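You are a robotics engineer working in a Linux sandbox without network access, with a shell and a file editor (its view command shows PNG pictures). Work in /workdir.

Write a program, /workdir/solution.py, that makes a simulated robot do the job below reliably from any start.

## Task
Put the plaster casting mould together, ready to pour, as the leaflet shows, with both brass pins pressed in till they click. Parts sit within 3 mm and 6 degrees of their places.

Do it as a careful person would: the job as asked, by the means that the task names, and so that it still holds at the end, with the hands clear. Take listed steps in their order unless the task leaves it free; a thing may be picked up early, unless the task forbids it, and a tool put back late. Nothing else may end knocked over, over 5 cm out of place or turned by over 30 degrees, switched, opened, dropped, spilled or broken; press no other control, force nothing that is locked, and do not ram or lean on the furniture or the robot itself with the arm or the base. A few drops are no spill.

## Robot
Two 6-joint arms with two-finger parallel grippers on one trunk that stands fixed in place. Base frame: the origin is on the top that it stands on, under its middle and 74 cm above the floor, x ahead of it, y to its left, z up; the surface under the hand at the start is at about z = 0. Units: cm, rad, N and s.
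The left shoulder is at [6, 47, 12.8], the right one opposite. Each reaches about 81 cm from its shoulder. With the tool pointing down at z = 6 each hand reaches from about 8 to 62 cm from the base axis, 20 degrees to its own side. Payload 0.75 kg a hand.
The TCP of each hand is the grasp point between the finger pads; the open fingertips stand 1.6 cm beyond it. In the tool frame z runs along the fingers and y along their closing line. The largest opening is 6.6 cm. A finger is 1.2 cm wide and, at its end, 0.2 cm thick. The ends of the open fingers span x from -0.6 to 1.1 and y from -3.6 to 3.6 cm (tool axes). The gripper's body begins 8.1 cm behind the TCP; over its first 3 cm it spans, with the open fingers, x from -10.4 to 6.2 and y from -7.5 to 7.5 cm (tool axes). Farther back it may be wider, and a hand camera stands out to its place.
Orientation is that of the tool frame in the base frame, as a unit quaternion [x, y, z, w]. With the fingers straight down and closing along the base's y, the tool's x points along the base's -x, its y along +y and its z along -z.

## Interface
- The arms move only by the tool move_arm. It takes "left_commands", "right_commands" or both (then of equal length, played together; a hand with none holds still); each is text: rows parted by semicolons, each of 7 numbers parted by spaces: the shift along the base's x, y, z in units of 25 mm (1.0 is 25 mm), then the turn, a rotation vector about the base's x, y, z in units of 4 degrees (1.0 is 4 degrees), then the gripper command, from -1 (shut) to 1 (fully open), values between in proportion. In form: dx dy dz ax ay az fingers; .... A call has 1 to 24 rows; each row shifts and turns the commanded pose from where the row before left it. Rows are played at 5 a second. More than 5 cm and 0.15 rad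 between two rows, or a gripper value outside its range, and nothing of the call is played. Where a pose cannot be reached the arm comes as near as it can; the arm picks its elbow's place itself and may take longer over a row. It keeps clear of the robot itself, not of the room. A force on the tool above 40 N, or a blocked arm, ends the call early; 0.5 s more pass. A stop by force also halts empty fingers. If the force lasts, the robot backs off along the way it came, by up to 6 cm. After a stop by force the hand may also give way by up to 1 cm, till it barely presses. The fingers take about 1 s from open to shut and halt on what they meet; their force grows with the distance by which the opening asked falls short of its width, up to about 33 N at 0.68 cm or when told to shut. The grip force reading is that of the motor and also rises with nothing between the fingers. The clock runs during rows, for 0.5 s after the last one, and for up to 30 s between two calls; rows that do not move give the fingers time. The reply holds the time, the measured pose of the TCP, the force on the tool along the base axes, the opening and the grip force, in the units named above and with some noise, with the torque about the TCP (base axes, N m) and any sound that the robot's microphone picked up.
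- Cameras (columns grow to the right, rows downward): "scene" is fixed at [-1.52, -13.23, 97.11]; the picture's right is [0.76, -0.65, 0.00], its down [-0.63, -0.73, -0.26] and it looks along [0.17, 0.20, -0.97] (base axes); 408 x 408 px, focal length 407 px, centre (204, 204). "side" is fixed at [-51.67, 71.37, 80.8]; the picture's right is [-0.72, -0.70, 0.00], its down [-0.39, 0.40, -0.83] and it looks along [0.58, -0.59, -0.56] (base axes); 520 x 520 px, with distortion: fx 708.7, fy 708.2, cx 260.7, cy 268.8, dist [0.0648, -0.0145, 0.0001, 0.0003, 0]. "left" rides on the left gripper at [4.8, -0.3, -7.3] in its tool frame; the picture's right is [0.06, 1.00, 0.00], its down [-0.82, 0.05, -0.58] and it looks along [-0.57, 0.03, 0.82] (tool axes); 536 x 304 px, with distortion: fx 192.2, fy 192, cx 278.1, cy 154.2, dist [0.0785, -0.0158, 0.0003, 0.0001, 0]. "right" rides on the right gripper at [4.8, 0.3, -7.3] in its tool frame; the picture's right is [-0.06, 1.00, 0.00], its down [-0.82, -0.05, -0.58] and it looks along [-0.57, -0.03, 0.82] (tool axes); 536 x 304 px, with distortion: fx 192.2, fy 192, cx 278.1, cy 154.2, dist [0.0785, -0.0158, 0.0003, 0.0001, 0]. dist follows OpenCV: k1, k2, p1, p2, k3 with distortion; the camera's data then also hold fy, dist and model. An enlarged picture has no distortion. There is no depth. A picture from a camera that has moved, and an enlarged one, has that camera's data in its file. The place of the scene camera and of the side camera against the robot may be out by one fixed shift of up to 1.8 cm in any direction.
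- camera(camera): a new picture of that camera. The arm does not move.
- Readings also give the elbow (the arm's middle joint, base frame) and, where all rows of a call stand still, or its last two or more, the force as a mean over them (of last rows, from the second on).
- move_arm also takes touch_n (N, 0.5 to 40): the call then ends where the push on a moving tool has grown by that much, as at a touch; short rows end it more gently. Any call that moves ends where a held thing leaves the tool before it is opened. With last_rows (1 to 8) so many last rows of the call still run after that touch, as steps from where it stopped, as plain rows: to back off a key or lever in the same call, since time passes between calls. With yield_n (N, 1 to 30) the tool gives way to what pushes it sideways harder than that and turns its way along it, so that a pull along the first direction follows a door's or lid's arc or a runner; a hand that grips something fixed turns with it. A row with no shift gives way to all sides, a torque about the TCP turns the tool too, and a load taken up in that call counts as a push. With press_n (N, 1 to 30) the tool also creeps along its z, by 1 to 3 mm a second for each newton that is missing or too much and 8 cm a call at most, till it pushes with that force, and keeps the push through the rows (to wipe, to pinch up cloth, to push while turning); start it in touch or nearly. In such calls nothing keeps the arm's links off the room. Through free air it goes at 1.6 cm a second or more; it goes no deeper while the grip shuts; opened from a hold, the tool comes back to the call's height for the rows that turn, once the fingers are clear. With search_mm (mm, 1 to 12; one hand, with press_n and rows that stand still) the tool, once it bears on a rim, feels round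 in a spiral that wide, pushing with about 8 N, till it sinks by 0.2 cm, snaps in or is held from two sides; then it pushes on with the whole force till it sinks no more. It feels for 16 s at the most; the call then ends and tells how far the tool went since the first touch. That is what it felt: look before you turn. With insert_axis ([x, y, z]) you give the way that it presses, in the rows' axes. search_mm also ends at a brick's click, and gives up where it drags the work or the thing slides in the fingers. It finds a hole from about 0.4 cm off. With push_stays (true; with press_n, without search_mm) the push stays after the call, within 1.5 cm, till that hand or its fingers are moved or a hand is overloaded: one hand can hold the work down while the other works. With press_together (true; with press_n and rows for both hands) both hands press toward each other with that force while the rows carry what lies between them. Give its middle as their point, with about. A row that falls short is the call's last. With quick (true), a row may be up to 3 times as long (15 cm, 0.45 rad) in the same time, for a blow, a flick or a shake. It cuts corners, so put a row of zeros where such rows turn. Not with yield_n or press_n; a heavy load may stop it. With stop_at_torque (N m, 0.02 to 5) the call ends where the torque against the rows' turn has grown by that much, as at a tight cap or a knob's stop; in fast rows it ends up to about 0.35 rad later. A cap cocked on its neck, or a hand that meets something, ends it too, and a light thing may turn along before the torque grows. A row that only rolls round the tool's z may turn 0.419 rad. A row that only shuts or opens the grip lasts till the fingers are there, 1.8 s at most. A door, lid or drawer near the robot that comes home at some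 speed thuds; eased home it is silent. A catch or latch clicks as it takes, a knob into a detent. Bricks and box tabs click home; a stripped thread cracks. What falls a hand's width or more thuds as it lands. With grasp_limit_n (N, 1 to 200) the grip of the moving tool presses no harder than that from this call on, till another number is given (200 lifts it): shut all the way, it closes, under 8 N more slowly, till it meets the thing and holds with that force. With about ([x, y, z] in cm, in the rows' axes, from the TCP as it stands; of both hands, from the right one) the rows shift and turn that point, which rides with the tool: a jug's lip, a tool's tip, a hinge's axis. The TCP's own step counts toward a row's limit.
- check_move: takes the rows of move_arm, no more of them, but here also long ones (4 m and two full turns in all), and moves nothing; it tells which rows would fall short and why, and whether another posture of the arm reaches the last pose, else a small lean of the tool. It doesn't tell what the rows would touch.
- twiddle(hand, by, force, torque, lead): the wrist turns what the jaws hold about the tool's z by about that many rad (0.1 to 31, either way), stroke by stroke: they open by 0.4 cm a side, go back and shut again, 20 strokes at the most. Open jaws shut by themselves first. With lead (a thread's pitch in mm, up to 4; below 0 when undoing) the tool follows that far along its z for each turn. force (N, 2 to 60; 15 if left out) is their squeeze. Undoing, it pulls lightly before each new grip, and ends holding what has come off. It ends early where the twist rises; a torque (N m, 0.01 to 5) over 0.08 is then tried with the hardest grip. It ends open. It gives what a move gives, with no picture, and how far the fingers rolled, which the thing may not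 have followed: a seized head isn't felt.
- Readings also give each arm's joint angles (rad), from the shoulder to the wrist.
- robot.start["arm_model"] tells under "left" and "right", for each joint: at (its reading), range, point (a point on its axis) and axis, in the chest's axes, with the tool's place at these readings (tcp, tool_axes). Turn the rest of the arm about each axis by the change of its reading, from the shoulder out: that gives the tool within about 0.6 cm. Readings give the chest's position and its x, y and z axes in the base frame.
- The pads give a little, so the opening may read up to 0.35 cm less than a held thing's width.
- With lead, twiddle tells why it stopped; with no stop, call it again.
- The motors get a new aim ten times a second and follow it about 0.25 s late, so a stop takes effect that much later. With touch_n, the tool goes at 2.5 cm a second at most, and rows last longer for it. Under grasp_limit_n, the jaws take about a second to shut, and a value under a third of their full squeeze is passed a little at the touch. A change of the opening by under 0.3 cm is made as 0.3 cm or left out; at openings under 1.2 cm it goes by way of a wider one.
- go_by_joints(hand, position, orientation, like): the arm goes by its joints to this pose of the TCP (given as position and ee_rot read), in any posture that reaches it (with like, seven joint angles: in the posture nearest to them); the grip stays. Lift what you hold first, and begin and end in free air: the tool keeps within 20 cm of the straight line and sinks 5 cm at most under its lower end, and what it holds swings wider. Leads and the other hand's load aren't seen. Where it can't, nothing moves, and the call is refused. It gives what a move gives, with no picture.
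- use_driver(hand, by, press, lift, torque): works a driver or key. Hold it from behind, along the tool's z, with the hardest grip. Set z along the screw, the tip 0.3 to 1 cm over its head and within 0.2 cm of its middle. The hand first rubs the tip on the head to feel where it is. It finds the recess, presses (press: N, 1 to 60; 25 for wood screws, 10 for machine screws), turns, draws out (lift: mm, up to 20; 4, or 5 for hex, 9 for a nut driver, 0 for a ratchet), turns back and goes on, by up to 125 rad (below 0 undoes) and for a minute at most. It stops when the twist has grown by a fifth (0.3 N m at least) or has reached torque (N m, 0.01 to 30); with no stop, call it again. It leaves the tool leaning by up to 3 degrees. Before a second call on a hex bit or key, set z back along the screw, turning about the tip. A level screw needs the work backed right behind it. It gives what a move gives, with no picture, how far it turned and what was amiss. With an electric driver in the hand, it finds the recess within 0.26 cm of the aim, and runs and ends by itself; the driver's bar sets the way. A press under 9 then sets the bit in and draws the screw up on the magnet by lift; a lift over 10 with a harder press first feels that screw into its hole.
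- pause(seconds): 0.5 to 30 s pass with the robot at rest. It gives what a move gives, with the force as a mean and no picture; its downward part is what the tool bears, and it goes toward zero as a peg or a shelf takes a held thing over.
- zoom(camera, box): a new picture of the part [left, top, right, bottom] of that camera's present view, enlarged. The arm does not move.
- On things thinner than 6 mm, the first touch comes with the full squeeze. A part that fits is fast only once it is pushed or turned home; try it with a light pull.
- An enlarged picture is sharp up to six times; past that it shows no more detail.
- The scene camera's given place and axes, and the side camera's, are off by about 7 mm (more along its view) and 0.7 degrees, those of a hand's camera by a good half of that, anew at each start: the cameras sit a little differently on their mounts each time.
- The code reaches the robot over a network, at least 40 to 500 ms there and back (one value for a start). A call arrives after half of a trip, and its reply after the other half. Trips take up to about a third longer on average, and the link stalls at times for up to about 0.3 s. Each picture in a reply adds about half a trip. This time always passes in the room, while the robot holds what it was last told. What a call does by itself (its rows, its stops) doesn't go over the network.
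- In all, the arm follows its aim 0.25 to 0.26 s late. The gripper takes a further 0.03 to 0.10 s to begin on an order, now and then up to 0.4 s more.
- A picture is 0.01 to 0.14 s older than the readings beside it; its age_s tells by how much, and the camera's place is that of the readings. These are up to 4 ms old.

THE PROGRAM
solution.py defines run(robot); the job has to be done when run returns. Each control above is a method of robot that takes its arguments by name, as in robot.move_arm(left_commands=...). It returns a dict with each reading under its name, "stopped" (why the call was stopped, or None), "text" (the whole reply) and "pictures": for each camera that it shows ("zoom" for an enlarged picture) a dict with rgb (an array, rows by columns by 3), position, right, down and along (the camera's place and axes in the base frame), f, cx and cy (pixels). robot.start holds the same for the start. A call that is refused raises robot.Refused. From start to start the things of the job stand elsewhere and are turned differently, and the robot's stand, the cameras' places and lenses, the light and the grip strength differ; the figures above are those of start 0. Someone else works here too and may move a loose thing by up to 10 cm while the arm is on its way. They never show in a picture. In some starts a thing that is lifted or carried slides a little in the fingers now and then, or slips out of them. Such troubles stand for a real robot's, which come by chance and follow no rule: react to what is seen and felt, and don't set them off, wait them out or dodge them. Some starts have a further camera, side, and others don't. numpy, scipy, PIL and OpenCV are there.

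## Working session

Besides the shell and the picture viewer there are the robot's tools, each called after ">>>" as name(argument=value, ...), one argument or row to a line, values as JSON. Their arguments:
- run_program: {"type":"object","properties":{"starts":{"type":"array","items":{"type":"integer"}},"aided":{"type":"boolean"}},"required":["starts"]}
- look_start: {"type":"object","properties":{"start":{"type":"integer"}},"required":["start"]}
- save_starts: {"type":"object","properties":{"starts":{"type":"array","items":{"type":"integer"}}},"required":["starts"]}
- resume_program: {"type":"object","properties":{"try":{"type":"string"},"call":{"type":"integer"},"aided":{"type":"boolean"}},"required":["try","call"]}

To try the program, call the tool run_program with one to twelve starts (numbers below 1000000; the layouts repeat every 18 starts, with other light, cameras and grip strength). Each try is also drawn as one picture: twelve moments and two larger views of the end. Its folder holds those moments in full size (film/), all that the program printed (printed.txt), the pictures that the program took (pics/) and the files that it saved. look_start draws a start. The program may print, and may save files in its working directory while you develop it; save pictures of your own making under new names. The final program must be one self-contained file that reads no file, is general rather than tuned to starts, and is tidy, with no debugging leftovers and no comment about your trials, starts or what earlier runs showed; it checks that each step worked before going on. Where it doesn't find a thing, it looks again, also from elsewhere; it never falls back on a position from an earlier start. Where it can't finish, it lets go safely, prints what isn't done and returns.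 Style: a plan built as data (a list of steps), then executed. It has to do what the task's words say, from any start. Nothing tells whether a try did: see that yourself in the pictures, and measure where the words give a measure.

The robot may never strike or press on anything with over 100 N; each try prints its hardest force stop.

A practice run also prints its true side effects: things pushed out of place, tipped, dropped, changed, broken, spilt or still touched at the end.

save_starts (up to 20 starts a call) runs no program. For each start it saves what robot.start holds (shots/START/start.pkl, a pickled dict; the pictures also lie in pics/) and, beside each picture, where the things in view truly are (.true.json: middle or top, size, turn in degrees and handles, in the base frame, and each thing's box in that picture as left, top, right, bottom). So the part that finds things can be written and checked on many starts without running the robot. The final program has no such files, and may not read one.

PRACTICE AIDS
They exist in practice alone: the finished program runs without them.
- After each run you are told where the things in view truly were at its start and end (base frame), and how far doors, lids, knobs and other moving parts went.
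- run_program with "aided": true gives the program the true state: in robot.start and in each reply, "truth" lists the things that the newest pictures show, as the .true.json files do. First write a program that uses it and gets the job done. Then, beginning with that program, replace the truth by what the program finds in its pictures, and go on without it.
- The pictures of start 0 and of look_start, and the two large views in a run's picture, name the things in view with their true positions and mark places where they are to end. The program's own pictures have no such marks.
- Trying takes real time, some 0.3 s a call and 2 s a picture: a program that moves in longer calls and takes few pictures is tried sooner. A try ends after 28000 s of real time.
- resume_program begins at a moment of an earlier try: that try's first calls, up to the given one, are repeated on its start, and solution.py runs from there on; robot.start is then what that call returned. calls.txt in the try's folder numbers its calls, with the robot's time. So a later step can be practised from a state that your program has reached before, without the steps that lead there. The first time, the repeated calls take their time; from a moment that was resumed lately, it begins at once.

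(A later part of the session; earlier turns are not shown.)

```bash
cd /workdir && cat src/60_*.py
```

```text
# ------------------------------------------------------------------ choosing how to move

STAND_OFF, LIFT, RELAY_COST = 5.0, 4.0, 5.0
DOWN = turn(Y * np.pi)
ARM_BALLS = {1: np.array([(0, 0, 18, 3.6), (0, 0, 24, 3.6), (0, 0, 30, 3.6), (6, 0, 30, 3.8)]),
             2: np.array([(0, 0, z, 3.4) for z in (6, 12, 18, 24, 30)]), 5: PALM_BALLS}


@dataclass(eq=False)
class Step:
    """One part to fit, with its pose on the foot."""
    name: str
    kind: Kind
    place: np.ndarray
    entry: float                # how far above its place it meets what takes it
    drops: tuple = (0.0,)       # the heights above its place from which it may be let go
    aside: tuple = (0, 0, 0)    # the side from which it comes in, to keep clear of its neighbours
    rests_on: Kind = FOOT
    press: float = 0.0          # the force with which it may be pressed home
    clicks: bool = False

    @property
    def rise(self):
        return self.entry + 1.8


@dataclass
class Goal:
    """Where a step's part is to go. That follows the parts that bear it, where these sit a little off their places."""
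    step: Step
    foot: Thing
    bearers: list

    @property
    def pose(self):
        spot = self.step.place[:3, 3]
        slips = [moved(thing.local @ inverse(thing.goal.step.place), spot) - spot for thing in self.bearers]
        return self.foot.pose @ shift(np.mean(slips or [0 * spot], axis=0) * (1, 1, 0)) @ self.step.place


def raised(pose, height):
    return shift(0, 0, height) @ pose


def backed(pose, distance):
    return pose @ shift(0, 0, -distance)


def variants(kind):
    """The motions that leave a part looking the same."""
    spins = np.arange(0, 360, 15) * DEG if kind.is_round else [0]
    return np.array([twin @ turn(Z * spin) for twin in kind.twins for spin in spins])


def crowding(room, wanted):
    return np.where(room > -0.15, np.maximum(1 - room / wanted, 0) ** 2, np.inf)


class Space:
    """The room that an arm has among the things as they lie. A cost is infinite where a move cannot be made."""

    def __init__(self, arm, terrain):
        self.arm, self.terrain = arm, terrain

    def rooms(self, q, openings):
        """The least room round the fingers, and round the rest of the arm, in each posture."""
        frames = self.arm.frames(q + self.arm.offsets)
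        finger = FINGER_POINTS + np.multiply.outer(openings / 2, Y)[..., None, :]
        fingers = moved(frames[5], np.concatenate([finger, finger * (1, -1, 1)], -2))
        body = [(self.terrain.room(moved(frames[k], balls[:, :3])) - balls[:, 3]).min(-1)
                for k, balls in ARM_BALLS.items()]
        return self.terrain.room(fingers + 0.2 * Z).min(-1), np.min(body, axis=0)

    def rate(self, stages):
        """The cost of passing through stages, each a stack of tool poses with the openings of the fingers."""
        cost = np.where(stages[0][0][..., 2, 2] < 0.2, 0.0, np.inf)
        postures = np.zeros((len(stages), *cost.shape, 6))
        for q, (poses, _) in zip(postures, stages):
            live = np.isfinite(cost)
            q[live] = self.arm.readings_at(poses[live])
            sound = (posture_room(q) > 0) & (np.abs(q - postures[0]).max(-1) < 1)
            cost[~sound] = np.inf
        for q, (_, openings) in zip(postures, stages):
            live = np.isfinite(cost)
            fingers, body = self.rooms(q[live], np.broadcast_to(openings, cost.shape)[live])
            cost[live] = np.maximum(cost[live], 5 * crowding(fingers, 0.55) + 6 * crowding(body, 1.8))
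        return cost + np.max(strain(postures), axis=0)

    def rate_handling(self, tools, widths, openings, rise):
        """The cost of coming along the fingers to tool poses, shutting and rising; or of the reverse."""
        return self.rate([(backed(tools, back), openings) for back in (0, 1.5, 3, STAND_OFF)]
                         + [(raised(tools, up), widths) for up in (rise / 2, rise)])

    def rate_grasps(self, kind, grasps, poses, rise=LIFT):
        """The cost of handling a part at poses, for each of its variants and each grasp."""
        tools = (poses[..., None, :, :] @ variants(kind))[..., None, :, :] @ np.array([g.pose for g in grasps])
        widths, openings = np.array([(g.width, g.opening) for g in grasps]).T
        repeats = sum(3 * np.exp(-np.sum((tools - failed)[..., :3, :] ** 2 * (3, 3, 3, 0.2), axis=(-1, -2)))
                      for failed in self.arm.failures)
        return self.rate_handling(tools, widths, openings, rise) + 0.4 * np.maximum(-tools[..., 2, 0], 0) + repeats

    def rate_goal(self, kind, grasps, goal):
        """The same at a goal, for each height from which the part is let go."""
        return np.array([self.rate_grasps(kind, grasps, raised(goal.pose, drop), goal.step.rise - drop) + 0.8 * drop
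                         for drop in goal.step.drops])

    def viewpoints(self, point, distance):
        """Tool poses from which the hand's camera has a point before it, with their costs."""
        ahead = moved(self.arm.camera.local, distance * unit((0, -0.3, 1)))
        poses = np.array([shift(point) @ turn(Z * heading) @ turn(Y * lean) @ DOWN @ shift(-ahead)
                          for heading, lean in grid(np.arange(0, 360, 20), np.arange(-20, 61, 20)) * DEG])
        return poses, self.rate([(poses, WIDEST), (raised(poses, -2.5), WIDEST)])

    def least_room(self, q):
        arm = self.arm
        fingers, body = self.rooms(q, np.array(arm.width))
        if arm.held is None:
            return np.minimum(fingers, body)
        skin = arm.held.kind.shape.points
        load = moved(arm.pose_at(q), moved(arm.held.local, skin[::1 + len(skin) // 80]))
        return np.min([fingers, body, self.terrain.room(load).min(-1)], axis=0)

    def route(self, goal):
        """Joint readings to pass through on a clear way to a posture."""
        arm, dice = self.arm, np.random.default_rng(0)
        ends = []
        for q in (arm.q, goal):
            higher = arm.readings_at(np.array([raised(arm.pose_at(q), up) for up in (0, 3, 7, 13)]))
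            ends.append([q, *higher[1:][((posture_room(higher) > 0) & (np.abs(higher - q).max(1) < 1))[1:]]])
        bends = np.vstack([np.zeros(6), dice.normal((0, -0.2, -0.1, 0, 0, 0), (0.3, 0.25, 0.25, 0.1, 0.3, 0.1), (30, 6))])
        paths = np.array([[arm.q, a, np.clip((a + b) / 2 + bend, *JOINT_RANGE.T), b, goal]
                          for a in ends[0] for b in ends[1] for bend in bends])
        lengths = np.linalg.norm(np.diff(paths, axis=1) * (1, 1, 1, 0.4, 0.5, 0.2), axis=2).sum(1)
        best = (-1.0, None)
        for path in paths[np.argsort(lengths)]:
            q = np.vstack([np.linspace(a, b, 2 + int(25 * np.abs(b - a).max())) for a, b in zip(path[:-1], path[1:])])
            room, tips = self.least_room(q), arm.pose_at(q)[:, :3, 3]
            wanted = np.min([0.7 * room[k] - 0.1 + 0.15 * np.linalg.norm(tips - tips[k], axis=1) for k in (0, -1)], 0)
            best = max(best, ((room - np.minimum(wanted, 2.2)).min(), path), key=lambda entry: entry[0])
            if best[0] >= 0:
                break
        if best[1] is None:
            raise Trouble(f"the {arm.name} arm has no clear way")
        return best[1][1:]


def strain(q):
    """The cost of postures near the ends of the joints' ranges, stretched far, or with a straight wrist."""
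    return (crowding(posture_room(q), 0.06) + 1.5 * np.maximum(1 - (q[..., 2] - 0.5) / 0.5, 0) ** 2
            + 1.5 * np.maximum(1 - (q[..., 4] - 0.28) / 0.4, 0) ** 2)


def best_index(costs):
    return np.unravel_index(np.argmin(costs), costs.shape)


@dataclass
class Transfer:
    """One carry of a part: by which arm and grasp, on which variant of it, and to which stop if not to its place."""
    cost: float
    thing: Thing
    arm: Arm
    variant: np.ndarray
    grasp: Grasp
    stop: np.ndarray


def resting_places(world, thing):
    """Poses on free parts of the board, spread over it, where a part can be set down between two carries."""
    kind, board = thing.kind, world.board
    reach = np.linalg.norm(np.ptp(kind.shape.corners, axis=0)[:2]) / 2
    spots = grid(np.arange(-33, 34, 1.5), np.arange(-12, 13, 1.5), [BOARD_TOP])
    spots = moved(board.pose, spots[np.all(np.abs(spots[:, :2]) < np.array([33, 12]) - 0.7 * reach, axis=1)])
    taken = (world.obstacles([thing]) > BOARD_TOP + 0.4).astype(np.uint8)
    room = CELL * cv2.distanceTransform(1 - taken, cv2.DIST_L2, 3)[map_cells(spots)] - reach
    chosen = []
    while len(chosen) < 12 and room.max() > 0.8:
        chosen.append(spots[room.argmax()])
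        room[np.linalg.norm(spots - chosen[-1], axis=1) < 5] = 0
    return np.array([shift(spot) @ pose for spot in chosen
                     for pose in resting_poses(kind, kind.rests[:kind.steady], 30 * DEG)]).reshape(-1, 4, 4)


def plan_transfer(world, thing, goal, by_relay):
    """The best next carry of a part toward its goal: straight there, or by way of the board."""
    kind, terrain = thing.kind, Terrain(world.obstacles([thing]))
    spaces, flaws = [Space(arm, terrain) for arm in world.arms], np.array([g.cost for g in kind.grasps])
    take = np.array([space.rate_grasps(kind, kind.grasps, thing.pose) for space in spaces]) + flaws
    give = np.array([space.rate_goal(kind, kind.grasps, goal).min(axis=(0, 1)) for space in spaces])
    onward, stops = give, resting_places(world, thing) if by_relay else []
    if len(stops):
        there = np.array([space.rate_grasps(kind, kind.grasps, stops).min(1) for space in spaces])
        for _ in range(2):
            via = there + RELAY_COST + (there + flaws + onward[:, None]).min(axis=(0, 2))[:, None]
            onward = np.minimum(give, via.min(1))
    total = take + onward[:, None]
    hand, variant, grasp = best_index(total)
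    stop = stops[via[hand, :, grasp].argmin()] if onward[hand, grasp] < give[hand, grasp] else None
    return Transfer(total.min(), thing, world.arms[hand], variants(kind)[variant], kind.grasps[grasp], stop)
```

```bash
cd /workdir && cat src/70_*.py src/80_*.py
```

```text
# ------------------------------------------------------------------ what the hands do

NUDGES = 0.12 * np.array([(0, 0, 0), (0, 0, 0), (1, 1, 0), (-1, -1, 0), (1, -1, 0), (-1, 1, 0)])
IN_FINGERS = spread((0.06, 0.015, 0.06), (0.012, 0.028, 0.008))
AT_REST = spread((0.08, 0.08, 0.12), 0.03)


class Worker:
    def __init__(self, world):
        self.world = world

    def space(self, arm, without=()):
        return Space(arm, Terrain(self.world.obstacles(without)))

    # -------------------------------------------------------------- getting about

    def park(self, arm):
        if np.abs(arm.q - PARKED).max() > 0.2:
            arm.follow(self.space(arm).route(PARKED))

    def travel(self, arm, pose):
        for other in self.world.arms:
            if other is not arm:
                self.park(other)
        arm.follow(self.space(arm).route(arm.readings_at(pose)))

    def get_ready(self):
        """Take both arms up above all things, and aside."""
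        for arm in self.world.arms:
            arm.take_over(max(33 - arm.pose[2, 3], 1.0))
            arm.follow([np.r_[arm.q[0], PARKED[1:5], arm.q[5]], PARKED])

    def get_clear(self, arm):
        """Bring a hand out into free air and set down what it still holds."""
        if arm.held and not self.still_holds(arm):
            self.world.forget(arm.held)
            arm.held = None
        if self.space(arm).least_room(arm.q) < 2:
            ways = [Z] if arm.held else [-arm.pose[:3, 2], unit(Z - arm.pose[:3, 2]), Z]
            for pose in (shift(distance * way) @ arm.pose for distance in (4, 2) for way in ways):
                if posture_room(arm.readings_at(pose)) > -0.03:
                    arm.glide(pose, pace=0.3)
                    break
        if arm.astray:
            arm.take_over(1.0)
        if arm.held:
            self.set_down(arm, resting_places(self.world, arm.held))

    # -------------------------------------------------------------- looking

    def view_of(self, arm, thing, distance, earlier):
        """A picture of a thing from a hand, taken from where it shows well and unlike some earlier postures."""
        poses, costs = self.space(arm).viewpoints(thing.middle, distance)
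        postures = arm.readings_at(poses)
        costs += 0.2 * np.linalg.norm(postures - arm.q, axis=1)
        for q in earlier:
            costs += 4 * np.exp(-np.linalg.norm((postures - q) * (2, 2, 2, 1, 1, 0.7), axis=1))
        for k in np.flatnonzero(np.isfinite(costs)):
            costs[k] -= 8 * self.world.share_seen(arm.camera.lens, poses[k] @ arm.camera.local, thing)
        if np.isfinite(costs.min()):
            self.travel(arm, poses[costs.argmin()])
        earlier.append(arm.q)

    def calibrate(self, arm):
        """Learn an arm's errors by looking at the foot from postures that differ."""
        world, earlier = self.world, []
        for opening, distance in ((WIDEST, 28), (3.5, 24), (1.5, 22), (5.0, 20)):
            self.view_of(arm, world.foot, distance, earlier)
            arm.set_jaws(opening)
            view = arm.camera.picture()
            world.observe_fingers(arm, view)
            if not world.observe(arm.camera, view, world.foot):
                raise Trouble(f"the {arm.name} hand does not see the foot")
            if len(earlier) > 1:
                world.review(arm.camera, view, without=[world.foot])
        arm.calibrated = True

    def hand_views(self):
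        """Pictures from the hands, first of the places that the camera overhead cannot see."""
        world, scene = self.world, self.world.fixed[0]
        spots = moved(world.board.pose, grid(np.arange(-42, 43, 1.5), np.arange(-21, 22, 1.5), [1.5]))
        spots = spots[world.obstacles()[map_cells(spots)] < 2]
        unseen = np.where(in_sight(scene.current(scene.lens), spots, world.screens(scene)), 0.05, 1.0)
        near = np.linalg.norm(spots[:, None] - spots, axis=2) < 9
        for _ in range(10):
            spot, options = spots[np.argmax(near @ unseen)], []
            for arm in world.arms:
                poses, costs = self.space(arm).viewpoints(spot, 26)
                for pose in poses[costs < min(costs.min() + 1.5, 6)]:
                    lens = View(arm.camera.lens.rgb, pose @ arm.camera.local, arm.camera.lens.f, arm.camera.lens.centre)
                    seen = np.linalg.norm(spots - lens.eye, axis=1) < 36
                    seen[seen] = in_sight(lens, spots[seen], [(*thing.item, 0.5) for thing in world.things
                                                              if thing.kind is not BOARD])
                    options.append((unseen @ seen, arm, pose, seen))
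            unseen[np.linalg.norm(spots - spot, axis=1) < 9] *= 0.5
            if options:
                _, arm, pose, seen = max(options, key=lambda option: option[0])
                unseen[seen] *= 0.03
                self.travel(arm, pose)
                arm.set_jaws(WIDEST)
                yield arm.camera, arm.camera.picture()

    def survey(self):
        """Bring what is known of all things up to date with the fixed cameras."""
        world = self.world
        for arm in world.arms:
            self.park(arm)
        for camera in world.fixed:
            view = camera.mosaic()
            for thing in world.review(camera, view):
                if camera is world.fixed[0]:
                    world.forget(thing)
            for kind in world.missing():
                world.find(camera, view, kind)
            if camera is world.fixed[0] and camera.white is not None:
                world.map_cloth(camera, view)
            if not world.missing():
                break
        if {BOARD, FOOT} & set(world.missing()):
            raise Trouble("the foot on its board is not to be seen")

    def search(self, kinds):
        """Look with the hands for things that the fixed cameras do not show."""
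        for camera, view in self.hand_views():
            self.world.review(camera, view)
            for kind in self.world.missing():
                self.world.find(camera, view, kind)
            if not set(kinds) & set(self.world.missing()):
                return

    # -------------------------------------------------------------- picking up

    def confirm(self, arm, thing):
        """Look closely at a thing that is about to be taken, and at its neighbours."""
        world, view = self.world, arm.camera.picture()
        world.observe_fingers(arm, view)
        if not world.refit(arm.camera, view, thing, AT_REST / 2, shift(thing.kind.shape.centre)):
            if world.look([thing], world.fixed) != [False]:
                world.mirages.append(thing)
            world.forget(thing)
            world.find(arm.camera, view, thing.kind)
            raise Trouble(f"the {thing.kind.name} is not where it was thought to be")
        for other in world.review(arm.camera, view, without=[thing]):
            if world.look([other], world.fixed) == [False]:
                raise Trouble(f"the {other.kind.name} has been moved")

    def pick(self, transfer):
        """Take a part and lift it. Does nothing if a close look shows that the grasp has to be chosen anew."""
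        thing, arm, grasp, kind = transfer.thing, transfer.arm, transfer.grasp, transfer.thing.kind
        thing.displace(transfer.variant)

        def cost():
            return self.space(arm, [thing]).rate_grasps(kind, [grasp], thing.pose)[0, 0]

        planned = cost()
        self.travel(arm, backed(thing.pose @ grasp.pose, STAND_OFF))
        arm.set_jaws(WIDEST)
        self.confirm(arm, thing)
        if cost() > planned + 1.5:
            return
        arm.set_jaws(grasp.opening)
        arm.settle(backed(thing.pose @ grasp.pose, 2.4), within=0.15)
        if self.world.look([thing], [arm.camera]) == [False]:
            raise Trouble(f"the {kind.name} has gone from under the hand")
        arm.settle(backed(thing.pose @ grasp.pose, 1.2), within=0.09)
        way = (thing.pose @ grasp.pose - arm.pose)[:3, 3] - kind.feel_down * Z
        blocked = arm.push(unit(way), np.linalg.norm(way), limit=4) < np.linalg.norm(way) - 0.9
        if not blocked:
            arm.set_jaws(0)
        if blocked or not -0.5 < arm.width - grasp.width < 0.35:
            arm.failures.append(thing.pose @ grasp.pose)
            arm.set_jaws(max(grasp.opening, arm.width + 0.4 * (not blocked)))
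            raise Trouble(f"the fingers did not get the {kind.name}")
        arm.held, arm.grasp, thing.goal = thing, grasp, None
        thing.ride_on(arm)
        thing.loosen(spread((0.05, 0.2, 0.05), (0.06, 0.04, 0.06)), arm.pose @ shift(TIP))
        arm.glide(raised(arm.pose, LIFT), pace=0.3)
        self.check_hold(arm, arm.camera.picture())

    @staticmethod
    def still_holds(arm):
        return arm.width > min(0.6 * arm.grasp.width, 1.5)

    def check_hold(self, arm, view):
        """See how the part lies in the fingers, and that it is still there."""
        thing = arm.held
        if not self.still_holds(arm) or self.world.refit(arm.camera, view, thing, IN_FINGERS,
                                                         inverse(thing.local) @ shift(TIP)) is False:
            raise Trouble(f"the {thing.kind.name} has slipped in the {arm.name} hand")

    # -------------------------------------------------------------- putting down

    @staticmethod
    def hold(arm):
        return Grasp(inverse(arm.held.local), arm.grasp.width, 0.0)

    def sight(self, arm, goal, cameras=()):
        """Look at the held part and at what is to take it."""
        world, view = self.world, arm.camera.picture()
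        self.check_hold(arm, view)
        if world.observe(arm.camera, view, goal.foot) is False and world.look([goal.foot], world.fixed) != [True]:
            raise Trouble("the foot is not where it was thought to be")
        for thing in world.things:
            if thing.goal:
                world.observe(arm.camera, view, thing)
        world.look([goal.foot, *goal.bearers, arm.held], cameras)

    def put(self, arm, goal):
        """Bring the held part over its place, lower it in, let go and see how it sits."""
        thing, step = arm.held, goal.step
        costs = self.space(arm).rate_goal(step.kind, [self.hold(arm)], goal)[..., 0]
        if not np.isfinite(costs.min()):
            raise Trouble(f"the {step.name} cannot be put in as it is held")
        drop, variant = best_index(costs)
        drop, aside = step.drops[drop], goal.pose[:3, :3] @ step.aside
        thing.displace(inverse(variants(step.kind)[variant]))

        def over(height, offset):
            return shift(height * Z + offset) @ goal.pose @ inverse(thing.local)

        def lower(limit):
            """Go down to where the part may be let go; gives the height that is left."""
            height = (thing.pose - goal.pose)[2, 3]
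            return height - arm.push(-Z, height - drop + 0.5 * (drop == 0), limit, thing.local[:3, 3])

        self.travel(arm, over(step.rise, aside))
        goal.foot.may_have_moved((0.03, 0.03, 0.003), (0.0005, 0.0005, 0.004))
        self.sight(arm, goal, self.world.fixed)
        for nudge in NUDGES:
            for height, offset, within in ((0.8, 0.3 * aside, 0.12), (0.35, nudge, 0.08)):
                arm.settle(over(step.entry + height, offset), within, thing.local[:3, 3])
                self.sight(arm, goal)
            arm.settle(over(step.entry + 0.35, nudge), 0.055, thing.local[:3, 3])
            left = lower(5)
            if left < max(drop + 0.25, step.entry - 0.35):
                break
            arm.glide(raised(arm.pose, 0.8), pace=0.2)
        else:
            raise Trouble(f"the {step.name} does not go in")
        if left > drop + 0.4:
            lower(10)
        thing.goal, thing.presses, thing.clicked = goal, 0, arm.clicked
        self.let_go(arm, goal.foot)
        self.inspect(arm, thing)

    def set_down(self, arm, poses):
        """Lower the held part onto the board by feel, at the handiest of some poses."""
        thing = arm.held
        costs = self.space(arm).rate_grasps(thing.kind, [self.hold(arm)], poses)
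        if not np.isfinite(costs).any():
            raise Trouble(f"there is no room to set the {thing.kind.name} down")
        place, variant, _ = best_index(costs)
        tool = poses[place] @ variants(thing.kind)[variant] @ inverse(thing.local)
        self.travel(arm, raised(tool, LIFT))
        arm.settle(raised(tool, 1.8), within=0.2)
        arm.push(-Z, 3.0, limit=4)
        self.let_go(arm, None)
        thing.may_have_moved(0.15, 0.04)
        self.world.rest(thing)

    def let_go(self, arm, base):
        thing, arm.held = arm.held, None
        thing.ride_on(base)
        arm.set_jaws(max(arm.grasp.opening, arm.width + 0.8))
        arm.glide(backed(arm.pose, 2), pace=0.2)
        arm.glide(backed(arm.pose, STAND_OFF - 2))

    def inspect(self, arm, thing):
        """See where a part has come to rest after the hand has left it."""
        world, foot, earlier = self.world, thing.goal.foot, []
        left_at, home = thing.local, inverse(foot.pose) @ thing.goal.pose
        for attempt in range(3):
            thing.local = home
            if attempt or world.share_seen(arm.camera.lens, arm.camera.pose, thing) < 0.45 \
                    or self.space(arm).rooms(arm.q, np.array(WIDEST))[0] < 0.5:
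                thing.local = blend(home, left_at, 0.3)
                self.view_of(arm, thing, 17, earlier)
            arm.set_jaws(WIDEST)
            view = arm.camera.picture()
            world.review(arm.camera, view, without=[thing])
            if world.refit(arm.camera, view, thing, AT_REST, shift(thing.kind.shape.centre),
                           [left_at, blend(home, left_at, 0.5), home]):
                world.look([foot, thing], world.fixed)
                return
        world.forget(thing)
        raise Trouble(f"the {thing.kind.name} has not stayed where it was put")

    def press(self, thing):
        """Push a part home from above with the shut fingertips."""
        world, goal = self.world, thing.goal
        top = Z * thing.kind.shape.corners[:, 2].max()
        turns = np.array([turn(Z * heading) @ turn((roll, pitch, 0)) @ DOWN for heading, roll, pitch in
                          grid(np.arange(0, 360, 15), np.arange(-15, 16, 5), np.arange(-35, 36, 5)) * DEG])
        touches = TIP + np.outer(np.clip(-turns[:, 2, 0] * 4, -0.4, 0.4), X)
        tools = np.array([shift(moved(thing.pose, top)) @ tool @ shift(-touch) for tool, touch in zip(turns, touches)])
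        travel = max((thing.pose - goal.pose)[2, 3], 0.0)
        costs = np.array([self.space(arm, [thing]).rate([(raised(tools, up), 0.0) for up in (0, -travel, 1.5, 3.5)])
                          + 0.15 * np.linalg.norm(arm.readings_at(tools) - arm.q, axis=1)
                          for arm in world.arms]) + 25 * (1 + turns[:, 2, 2])
        thing.presses += 1
        if not np.isfinite(costs.min()):
            raise Trouble(f"no hand can press on the {thing.kind.name}")
        hand, k = best_index(costs)
        arm = world.arms[hand]

        def over(height):
            return shift(moved(thing.pose, top) + height * Z) @ turns[k] @ shift(-touches[k])

        self.travel(arm, over(3.5))
        arm.set_jaws(4.0)
        world.look([goal.foot, thing], [arm.camera])
        arm.set_jaws(0)
        arm.settle(over(0.4), within=0.08, point=touches[k])
        arm.push(-Z, travel + 0.9, goal.step.press, touches[k])
        thing.clicked |= arm.clicked
        arm.glide(raised(arm.pose, 1.0), pace=0.2)
        arm.glide(over(3.5))
        self.inspect(arm, thing)


# ------------------------------------------------------------------ the job

def on_foot(x, y, z, heading=0.0):
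    return turn(Z * heading) @ shift(x, y, FOOT_TOP + z)


PIN_FIT = dict(entry=1.4, drops=(0.5, 0.85), press=33, clicks=True)
HALF_FIT = dict(entry=2.6, aside=(1.0, 0, 0))
CLAMP_FIT = dict(entry=3.25, drops=(0.0, 0.8, 1.6, 2.4), aside=(0, 0.4, 0), rests_on=HALF, press=15)

PLAN = [
    Step("first pin", PIN, on_foot(PIN_SPACING, 0, -1.4), **PIN_FIT),
    Step("second pin", PIN, on_foot(PIN_SPACING, 0, -1.4, np.pi), **PIN_FIT),
    Step("first half", HALF, on_foot(0, 0, 0), **HALF_FIT),
    Step("second half", HALF, on_foot(0, 0, 0, np.pi), **HALF_FIT),
    Step("first clamp", CLAMP, on_foot(0, 5.2, 1.75), **CLAMP_FIT),
    Step("second clamp", CLAMP, on_foot(0, 5.2, 1.75, np.pi), **CLAMP_FIT),
    Step("collar", COLLAR, on_foot(0, 0, 9.55), entry=0.65, rests_on=HALF, press=8),
    Step("funnel", FUNNEL, on_foot(0, 0, 10.95), entry=1.8, rests_on=COLLAR),
]

ALLOWED = np.array([0.3, 6 * DEG])
MOST_MOVES, MOST_TRIES = 70, 4


def misfit(kind, pose, place):
    """How far a part's middle is from where it belongs, and by how much it is turned."""
    distance = np.linalg.norm(moved(pose, kind.shape.centre) - moved(place, kind.shape.centre))
    twins = pose @ np.array(kind.twins)
    if kind.is_round:
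        return np.array([distance, angle_between(twins[:, :3, 2], place[:3, 2]).min()])
    return np.array([distance, np.linalg.norm(rotvec_of(inverse(place) @ twins), axis=1).min()])


class Job:
    def __init__(self, robot, plan):
        self.robot, self.plan = robot, plan
        self.world = World(robot, [(step.kind, step.place) for step in plan])
        self.worker = Worker(self.world)
        self.tries = dict.fromkeys(plan, 0)

    def fitted(self, step):
        return next((thing for thing in self.world.things if thing.goal and thing.goal.step is step), None)

    def goal(self, step):
        return Goal(step, self.world.foot, [thing for thing in self.world.all_of(step.rests_on) if thing.goal])

    def is_done(self, step):
        """Whether a step's part sits right: with a margin at first, and just within bounds once that proves hard."""
        thing = self.fitted(step)
        if thing is None:
            return False
        built_on = any(self.fitted(later) for later in self.plan[self.plan.index(step) + 1:])
        share = 1.0 if built_on or self.tries[step] > 2 else 0.7
        if step.clicks and not thing.clicked and thing.presses < 2:
            return False
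        return bool(np.all(misfit(step.kind, thing.local, step.place) < share * ALLOWED))

    def left_to_do(self):
        return [step for step in self.plan if not self.is_done(step)]

    def take_stock(self):
        """Free the hands, find all things anew, and see which of them are in their places."""
        world, worker = self.world, self.worker
        for arm in world.arms:
            worker.get_clear(arm)
        worker.survey()
        for arm in world.arms[::-1]:
            if not arm.calibrated:
                worker.calibrate(arm)
        if set(world.missing()) & set(PARTS):
            worker.search(set(world.missing()) & set(PARTS))
        for step in self.plan:
            for thing in world.all_of(step.kind):
                near = np.all(misfit(step.kind, thing.pose, world.foot.pose @ step.place) < ALLOWED)
                if near and not thing.goal and not self.fitted(step):
                    thing.displace(min(variants(step.kind),
                                       key=lambda variant: gap(thing.pose @ variant, world.foot.pose @ step.place)[1]))
                    thing.goal = self.goal(step)
                    thing.ride_on(world.foot)

    def bring(self, step):
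        """Carry a loose part to a step's place, or to where it can be taken better."""
        world, worker, goal = self.world, self.worker, self.goal(step)
        loose = [thing for thing in world.all_of(step.kind) if not thing.goal]
        in_the_way = [thing for thing in loose if np.linalg.norm((thing.pose - goal.pose)[:2, 3]) < thing.kind.shape.radius]
        if not loose:
            raise Trouble(f"the {step.name} is not to be found")
        for by_relay in (False, True):
            transfer = min((plan_transfer(world, thing, goal, by_relay) for thing in in_the_way or loose),
                           key=lambda option: option.cost)
            if transfer.cost < 1.3 * RELAY_COST:
                break
        if not np.isfinite(transfer.cost):
            raise Trouble(f"no way was found to bring the {step.name}")
        worker.pick(transfer)
        if transfer.arm.held and transfer.stop is None:
            self.tries[step] += 1
            worker.put(transfer.arm, goal)
        elif transfer.arm.held:
            worker.set_down(transfer.arm, transfer.stop[None])

    def advance(self, step):
        """Make one move toward getting a step done."""
        thing = self.fitted(step)
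        if thing is None:
            self.bring(step)
            return
        offset = (thing.pose - thing.goal.pose)[:3, 3]
        upright = np.linalg.norm(offset[:2]) < 0.4 and misfit(step.kind, thing.local, step.place)[1] < 12 * DEG
        if upright and (step.clicks or offset[2] > 0.15) and step.press and thing.presses < (4 if step.clicks else 2):
            self.worker.press(thing)
        elif thing.clicked or self.tries[step] >= MOST_TRIES or self.fitted(self.plan[-1]) not in (None, thing):
            raise GiveUp(f"the {step.name} cannot be made to sit right")
        else:
            thing.goal = None
            thing.ride_on(None)

    def carry_out(self):
        """Work through the plan in its order, taking stock after any trouble and before calling it done."""
        self.worker.get_ready()
        up_to_date = False
        for _ in range(MOST_MOVES):
            try:
                if not up_to_date or not self.left_to_do():
                    self.take_stock()
                    up_to_date = True
                    if not self.left_to_do():
                        return
                self.advance(self.left_to_do()[0])
            except (Trouble, self.robot.Refused) as trouble:
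                print(f"Starting over from a fresh look: {trouble}")
                up_to_date = False

    def withdraw(self):
        """Leave nothing in the hands, and the hands clear of everything."""
        for arm in self.world.arms:
            try:
                self.worker.get_clear(arm)
                self.worker.park(arm)
            except (Trouble, self.robot.Refused) as trouble:
                print(f"The {arm.name} arm stays where it is: {trouble}")


def run(robot):
    job = Job(robot, PLAN)
    try:
        job.carry_out()
    except (GiveUp, Trouble, robot.Refused) as reason:
        print(f"Giving up: {reason}")
    job.withdraw()
    left = [step.name for step in job.left_to_do()]
    print(f"Not done: {', '.join(left)}" if left else "The mould is together and ready to pour.")
```

```bash
cd /workdir && cat devlog.py lg.sh sub.py build.sh; cat sh.py; ls runs | tail; ls runs/017_start6 | head -30
```

```text
# ================================================================== practice logging (not in the final program)
import time as _time, pickle as _pickle, traceback as _tb, os as _os
np.set_printoptions(precision=2, suppress=True, linewidth=200)
_LOG = open("log.txt", "w"); _S = dict(n=0, t=0.0, img=0, depth=0, w=None, truth={}); _REC = []
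def _log(*a):
    print(f"{_S['n']:4d} {_S['t']:6.1f} " + "  " * _S['depth'] + " ".join(str(x) for x in a), file=_LOG, flush=True)
def _short(a):
    if isinstance(a, Thing): return f"{a.kind.name}@{np.round(a.middle, 1)}"
    if isinstance(a, (Arm, Camera, Kind)) or type(a).__name__ == "Step": return a.name
    if isinstance(a, Transfer):
        return f"T({_short(a.thing)} cost {a.cost:.1f} {a.arm.name} lean {np.degrees(np.arccos(-a.grasp.pose[2, 2])):.0f} w{a.grasp.width} {'' if a.stop is None else 'stop ' + _short(a.stop)})"
    if isinstance(a, Goal): return f"G({np.round(a.pose[:3, 3], 2)})"
    if isinstance(a, np.ndarray) and a.shape == (4, 4): return f"P({np.round(a[:3, 3], 1)} z{np.round(a[:3, 2], 2)} x{np.round(a[:3, 0], 2)})"
    if isinstance(a, np.ndarray) and a.ndim == 3: return f"{len(a)} poses"
    if isinstance(a, set): a = list(a)
    if isinstance(a, View): return "view"
    if isinstance(a, float): return f"{a:.2f}"
    if isinstance(a, (list, tuple)): return "[" + ",".join(_short(x) for x in a) + "]"
    return str(a)
def _trace(cls, name):
    f = getattr(cls, name)
    def g(self, *a, **k):
        _log(">", name, *map(_short, a)); _S['depth'] += 1
        try: r = f(self, *a, **k)
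        except Trouble as e:
            if not getattr(e, "told", 0): _log("TROUBLE", e); e.told = 1; _S.setdefault("troubles", []).append(f"{_S['n']}:{e}")
            raise
        finally: _S['depth'] -= 1
        if r is not None: _log("<", name, _short(r))
        if name == "inspect": _log("SITS", a[1].goal.step.name, np.round(10 * (moved(a[1].local, a[1].kind.shape.centre) - moved(a[1].goal.step.place, a[1].kind.shape.centre)), 1), f"{np.degrees(misfit(a[1].kind, a[1].local, a[1].goal.step.place)[1]):.1f}deg")
        return r
    setattr(cls, name, g)
for _c, _ns in ((Worker, "travel calibrate survey search pick put press inspect let_go get_clear set_down"), (Job, "advance take_stock"), (World, "forget")):
    for _n in _ns.split():
        if hasattr(_c, _n): _trace(_c, _n)
def _overlay(view, items, old, screens, text, name):
    c = np.vstack([moved(p, s.corners) for s, p in items]); px = view.project(c)
    lo, hi = np.clip(px.min(0), 0, view.size), np.clip(px.max(0), 0, view.size); m = 0.3 * (hi - lo).max() + 15
    k = 420 / min((hi - lo).max() + 2 * m, view.size.max()); v = view.cut(lo - m, hi + m, k)
    im = np.ascontiguousarray(v.rgb[..., ::-1]); im = np.clip(im * (190 / max(np.percentile(im, 97), 60)), 0, 255).astype(np.uint8)
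    for it, col, r in ((old, (0, 0, 255), 8), (items, (0, 255, 0), 12)):
        for p in expected_edges(v, it, screens).pixels: cv2.circle(im, (int(p[0] * 16), int(p[1] * 16)), r, col, -1, cv2.LINE_AA, 4)
    cv2.putText(im, text, (3, 14), 0, 0.45, (0, 255, 255), 1, cv2.LINE_AA)
    _S['img'] += 1; cv2.imwrite(f"o{_S['img']:04d}_{name}.jpg", im, [cv2.IMWRITE_JPEG_QUALITY, 88])
_align, _observe, _ofing, _adopt, _identify = World.align, World.observe, World.observe_fingers, World.adopt, identify
def _al(self, camera, view, node, items, screens, detail):
    r = _align(self, camera, view, node, items, screens, detail); _S['al'] = (r, items, screens, view.pose); return r
def _ob(self, camera, view, thing, *a, **k):
    _S['al'] = None; r = _observe(self, camera, view, thing, *a, **k)
    if _S['al'] and _S['al'][0][0] is not None:
        (motion, news), items, screens, view.pose = _S['al']; q, seen = quality(view, thing.kind, motion @ items[0][1], screens)
        text = f"{camera.name} {thing.kind.name} {r} q{q:.2f} seen{seen:.2f} d{news[2] @ np.linalg.solve(news[1], news[2]):.0f}"
        if seen > 0.15 and (thing.kind is not BOARD or not camera.parent):
            _overlay(view, [(s, motion @ p) for s, p in items], items, screens, f"{_S['img'] + 1} c{_S['n']} " + text, thing.kind.name)
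        _log(f"o{_S['img']}", text, "mm", np.round(news[2][:3] * 10, 1), "deg", np.round(np.degrees(news[2][3:]), 1), "sd", np.round(np.sqrt(np.diag(news[3]))[:3] * 10, 1))
    return r
def _of(self, arm, view):
    _ofing(self, arm, view); (motion, news), items, screens, view.pose = _S['al']; new = [(s, motion @ p) for s, p in items]
    text = f"fingers {agreement(view, new)[0]:.2f} w{arm.width:.2f}"; _overlay(view, new, items, screens, f"{_S['img'] + 1} " + text, "fingers")
    _log(f"o{_S['img']}", text, np.round(news[2][:3] * 10, 1), "offsets", np.round(arm.offsets * 1000))
def _ad(self, *a):
    t = _adopt(self, *a); _log("adopt", _short(t), f"tilt {np.degrees(np.arccos(t.pose[2, 2])):.0f}"); return t
def identify(views, kind, spot, *a):
    r = _identify(views, kind, spot, *a); _log("identify", kind.name, np.round(spot, 1), f"{r[0]:.2f}"); return r
World.align, World.observe, World.observe_fingers, World.adopt = _al, _ob, _of, _ad
_settle, _follow, _set_jaws, _init = Arm.settle, Arm.follow, Arm.set_jaws, World.__init__
def _se(self, pose, within, point=TIP, **k):
    n = _S['n']; _settle(self, pose, within, point, **k)
    _log(f"settle {_S['n'] - n} calls miss mm", np.round(10 * (moved(self.pose, point) - moved(pose, point)), 1), f"{np.degrees(gap(pose, self.pose)[1]):.1f}deg")
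_push, _send = Arm.push, Arm.send
def _pu(self, way, depth, limit, point=TIP):
    _S['push'] = (moved(self.pose, point), point, []); r = _push(self, way, depth, limit, point)
    _log(f"push {depth:.2f} lim {limit} -> {r:.2f}", "CLICK" * self.clicked, " ".join(_S['push'][2])); _S['push'] = None; return r
def _sn(self, *a, **k):
    _send(self, *a, **k)
    if _S.get('push'):
        p0, point, out = _S['push']; d = 10 * (moved(self.pose, point) - p0); out.append("%.0f,%.0f,%.1f|%.0f,%.0f,%.0f" % (*d, *self.force))
def _sj(self, opening, **k):
    _set_jaws(self, opening, **k); _log(f"jaws {opening:.2f} -> {self.width}")
def _in(self, *a): _init(self, *a); _S['w'] = self
Arm.settle, Arm.push, Arm.send, Arm.set_jaws, World.__init__ = _se, _pu, _sn, _sj, _in
class _Tap:
    def __init__(s, robot): s.r, s.start, s.Refused = robot, robot.start, robot.Refused; s.keep("start", {}, robot.start)
    def keep(s, name, k, r):
        r = dict(r); r["pictures"] = {c: {**p, "rgb": cv2.imencode(".png", p["rgb"])[1]} for c, p in r.get("pictures", {}).items()}; _REC.append((name, k, r))
    def __getattr__(s, name):
        def call(**k):
            r = getattr(s.r, name)(**k); _S['n'] += 1; _S['t'] = r.get("time", _S['t']); s.keep(name, k, r)
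            if "left_ft_force" in r: _S['F'] = {h: np.round(r.get(h + "_mean force", r[h + "_ft_force"]), 0) for h in ("left", "right")}
            odd = [l for l in r["text"].splitlines() if name not in ("camera", "zoom") and not l.startswith(("time", "left", "right", "chest", "stops so far", "truth"))]
            if odd: _log("TEXT", " | ".join(odd)[:300])
            return r
        return call
_run = run
def run(robot):
    t0 = _time.process_time()
    try: _run(_Tap(robot))
    except Exception: _log(_tb.format_exc()); print(_tb.format_exc()[-250:])
    finally:
        _pickle.dump(_REC, open("rec.pkl", "wb")); w = _S['w']
        for t in w.things: _log("END", _short(t), np.round(t.local[:3, 3], 2) if t.parent else "")
        print(f"cpu {_time.process_time() - t0:.0f}")
#!/bin/sh
# sh lg.sh RUN 'from-pattern' [maxlines] [grep -v pattern]
sed -n "/$2/,\$p" runs/$1*/log.txt | grep -v "None\|File \"\|~~\|^    [a-z_]\|> park\|END${4:+\\|$4}" | sed 's/  */ /g; s/ sd \[.*//' | cut -c1-${W:-330} | head -${3:-60}
def sub(f,a,b,n=1):
    f='/workdir/'+f if '/' in f or f.endswith('.py') else [x for x in __import__('glob').glob('/workdir/src/*.py') if f in x][0]
    s=open(f).read(); assert a in s,(f,a); open(f,'w').write(s.replace(a,b) if n==0 else s.replace(a,b,n))
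def between(f,a,b,new):
    f=[x for x in __import__('glob').glob('/workdir/src/*.py') if f in x][0]
    s=open(f).read(); i=s.index(a); j=s.index(b,i) if b else len(s); open(f,'w').write(s[:i]+new+s[j:])
#!/bin/sh
# sh build.sh [final]
cd /workdir
if [ "$1" = final ]; then cat src/*.py > solution.py; else cat src/*.py devlog.py > solution.py; fi
python3 -c "import ast;ast.parse(open('solution.py').read())" && wc -l solution.py
import sys,glob,cv2
from dev import sheet
d=glob.glob(f'/workdir/runs/{sys.argv[1]}*')[0]
ims=[]
for a in sys.argv[2:]:
    lo,hi=(a.split('-')+[a])[:2]
    for k in range(int(lo),int(hi)+1): ims+= [cv2.imread(f) for f in glob.glob(f'{d}/o{k:04d}_*')]
sheet(ims,'/workdir/w/m0.png',min(4,len(ims)),400)
012_start2
013_start3
014_start21
014_start3
015_start3
016_start3
016_start8
017_start3
017_start6
017_start8
calls.txt
film
film.png
log.txt
o0001_foot.jpg
o0002_board.jpg
o0003_leaflet.jpg
o0004_funnel.jpg
o0005_half.jpg
o0006_collar.jpg
o0007_clamp.jpg
o0008_clamp.jpg
o0009_foot.jpg
o0010_funnel.jpg
o0011_half.jpg
o0012_collar.jpg
o0013_clamp.jpg
o0014_clamp.jpg
o0015_fingers.jpg
o0016_foot.jpg
o0017_fingers.jpg
o0018_foot.jpg
o0019_half.jpg
o0020_fingers.jpg
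o0021_foot.jpg
o0022_half.jpg
o0023_fingers.jpg
o0024_foot.jpg
o0025_half.jpg
pics
```

```bash
cd /workdir && head -c 5000 runs/017_start6/log.txt | cut -c1-200
```

```text
   4    7.8 > take_stock
   4    7.8   > get_clear right
   4    7.8   > get_clear left
   4    7.8   > survey
  11    7.8     identify foot [57.4 -8.3  0.8] 0.81
  11    7.8     o1 scene foot True q0.81 seen1.00 d0 mm [0.1 0.1 0.3] deg [-0.2 -0.1  0. ] sd [0.4 0.3 1.4]
  11    7.8     adopt foot@[57.4 -8.4  2.5] tilt 1
  11    7.8     identify board [52.9 -7.2  0.8] 0.68
  11    7.8     o2 scene board True q0.68 seen0.73 d0 mm [ 0.  -0.   0.1] deg [ 0.  -0.1 -0. ] sd [0.1 0.1 0.5]
  11    7.8     adopt board@[52.5 -7.   1.8] tilt 1
  11    7.8     identify leaflet [60.   6.1  0.8] 0.55
  11    7.8     identify leaflet [  5.2 -19.4   0.8] 0.43
  11    7.8     identify leaflet [ 55.  -25.3   0.8] 0.43
  11    7.8     identify leaflet [37.3  5.5  0.8] 0.35
  11    7.8     identify leaflet [ 22.9 -16.1   0.8] 0.35
  11    7.8     identify leaflet [  4.3 -53.5   0.8] 0.32
  11    7.8     identify leaflet [ 8.3 43.2  0.8] 0.31
  11    7.8     o3 scene leaflet True q0.48 seen0.93 d1 mm [-4.7 -1.3 -4.1] deg [0.2 0.1 0.4] sd [0.5 0.5 1.2]
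  11    7.8     adopt leaflet@[55.8  5.5 11.2] tilt 1
  11    7.8     identify funnel [ 37.5 -13.1   0.8] 0.95
  11    7.8     o4 scene funnel True q0.96 seen0.41 d0 mm [-0.4 -0.1 -0.8] deg [-0.5 -0.4 -0. ] sd [3.7 1.9 8.1]
  11    7.8     adopt funnel@[ 37.6 -13.1   3. ] tilt 2
  11    7.8     identify half [ 59.4 -31.7   0.8] 0.60
  11    7.8     o5 scene half True q0.59 seen0.98 d0 mm [0.1 0.2 0.4] deg [ 0.  0. -0.] sd [0.7 1.2 3.1]
  11    7.8     adopt half@[ 59.5 -31.8   6.2] tilt 0
  11    7.8     identify half [44.8 49.1  0.8] 0.16
  11    7.8     identify half [25.8 -0.7  0.8] 0.24
  11    7.8     identify half [ 44.1 -48.3   0.8] 0.19
  11    7.8     identify half [67.8  8.2  0.8] 0.25
  11    7.8     identify half [34.2 12.4  0.8] 0.26
  11    7.8     identify half [37.4 33.5  0.8] 0.23
  11    7.8     identify half [ 37.2 -48.6   0.8] 0.18
  11    7.8     identify half [ 26.1 -55.8   0.8] 0.18
  11    7.8     identify half [ 43.6 -54.    0.8] 0.16
  11    7.8     identify half [49.4 42.4  0.8] 0.16
  11    7.8     identify half [ 77.9 -33.6   0.8] 0.36
  11    7.8     identify half [27.3 12.3  0.8] 0.29
  11    7.8     identify half [34.5 44.2  0.8] 0.15
  11    7.8     identify half [ 41.8 -46.9   0.8] 0.37
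  11    7.8     identify half [28.1 11.9  0.8] 0.34
  11    7.8     identify half [38.8 27.7  0.8] 0.52
  11    7.8     identify half [41.5 40.9  0.8] 0.22
  11    7.8     identify half [ 25.3 -50.9   0.8] 0.32
  11    7.8     identify half [17.6 15.5  0.8] 0.39
  11    7.8     identify half [ 15.9 -45.8   0.8] 0.25
  11    7.8     identify collar [ 40.2 -55.5   0.8] 0.29
  11    7.8     identify collar [ 0.7 -8.8  0.8] 0.35
  11    7.8     identify collar [ 24.1 -54.8   0.8] 0.25
  11    7.8     identify collar [27.8 12.6  0.8] 0.26
  11    7.8     identify collar [33.7 43.2  0.8] 0.15
  11    7.8     identify collar [ 40.3 -23.3   0.8] 0.19
  11    7.8     identify collar [  1.1 -27.3   0.8] 0.31
  11    7.8     identify collar [ 40.2 -55.5   0.8] 0.30
  11    7.8     identify collar [28.  13.2  0.8] 0.23
  11    7.8     identify collar [ 24.9 -54.2   0.8] 0.26
  11    7.8     identify collar [34.2 42.8  0.8] 0.14
  11    7.8     identify collar [  1.3 -27.5   0.8] 0.31
  11    7.8     identify collar [44.8 41.3  0.8] 0.21
  11    7.8     identify collar [ 40.5 -23.2   0.8] 0.17
  11    7.8     identify collar [27.6 14.8  0.8] 0.68
  12    7.8     identify collar [27.6 14.8  0.8] 0.70
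  12    7.8     identify collar [28.6 18.4  0.8] 0.60
  13    7.8     identify collar [28.6 18.4  0.8] 0.62
  13    7.8     identify collar [27.   7.   0.8] 0.51
  14    7.8     identify collar [27.   7.   0.8] 0.48
  14    7.8     identify collar [ 0.8 19.8  0.8] 0.57
  15    7.8     identify collar [ 0.8 19.8  0.8] 0.59
  15    7.8     identify collar [ 59.7 -11.2   4. ] 0.65
  16    7.8     identify collar [ 59.7 -11.2   4. ] 0.65
  16    7.8     identify collar [ 36.6 -53.    0.8] 0.39
  16    7.8     identify collar [ 77.1 -46.4   0.8] 0.56
  17    7.8     identify collar [ 77.1 -46.4   0.8] 0.56
  17    7.8     o6 scene collar True q0.53 seen1.00 d0 mm [ 1.7 -0.2  3.1] deg [-0.1 -0.1  0.4] sd [4.4 0.7 8.2]
  17    7.8     adopt collar@[27.8 14.9  4.3] tilt 88
  17    7.8     identify clamp [ 39.9 -25.2   0.8] 0.84
  17    7.8     o7 scene clamp True q0.86 seen0.92 d0 mm [-0.4 -0.3 -1.1] deg [ 0.5 -0.5 -0. ] sd [3.4 2.7 8.2]
  17    7.8     adopt clamp@[ 39.8 -25.3   2.5] tilt 1
  17    7.8     identify clamp [ 38.7 -45.3   0.8] 0.76
  17    7.8     o8 scene clamp True q0.78 seen1.00 d0 mm [-2.4 -2.2 -5.2] deg [-0.7  0.6  0.3] sd [3.  3.6 7.1]
  17    7.8     adopt clamp@[ 38.2 -45.8   0.8] tilt 89
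  17    7.8     identify pin [ 34.2 -11.4   0.8] 0.00
  17    7.8     identify pin [63.7  1.6  0.8] 0.33
  17    7.8     identify pin [45.9 35.9  0.8] 0.00
  17    7.8     identify pin [34.8 38.6  0.8] 0.00
  17    7.8     identify pin [43.  46.5  0.8] 0.00
  17    7.8     identify p
```

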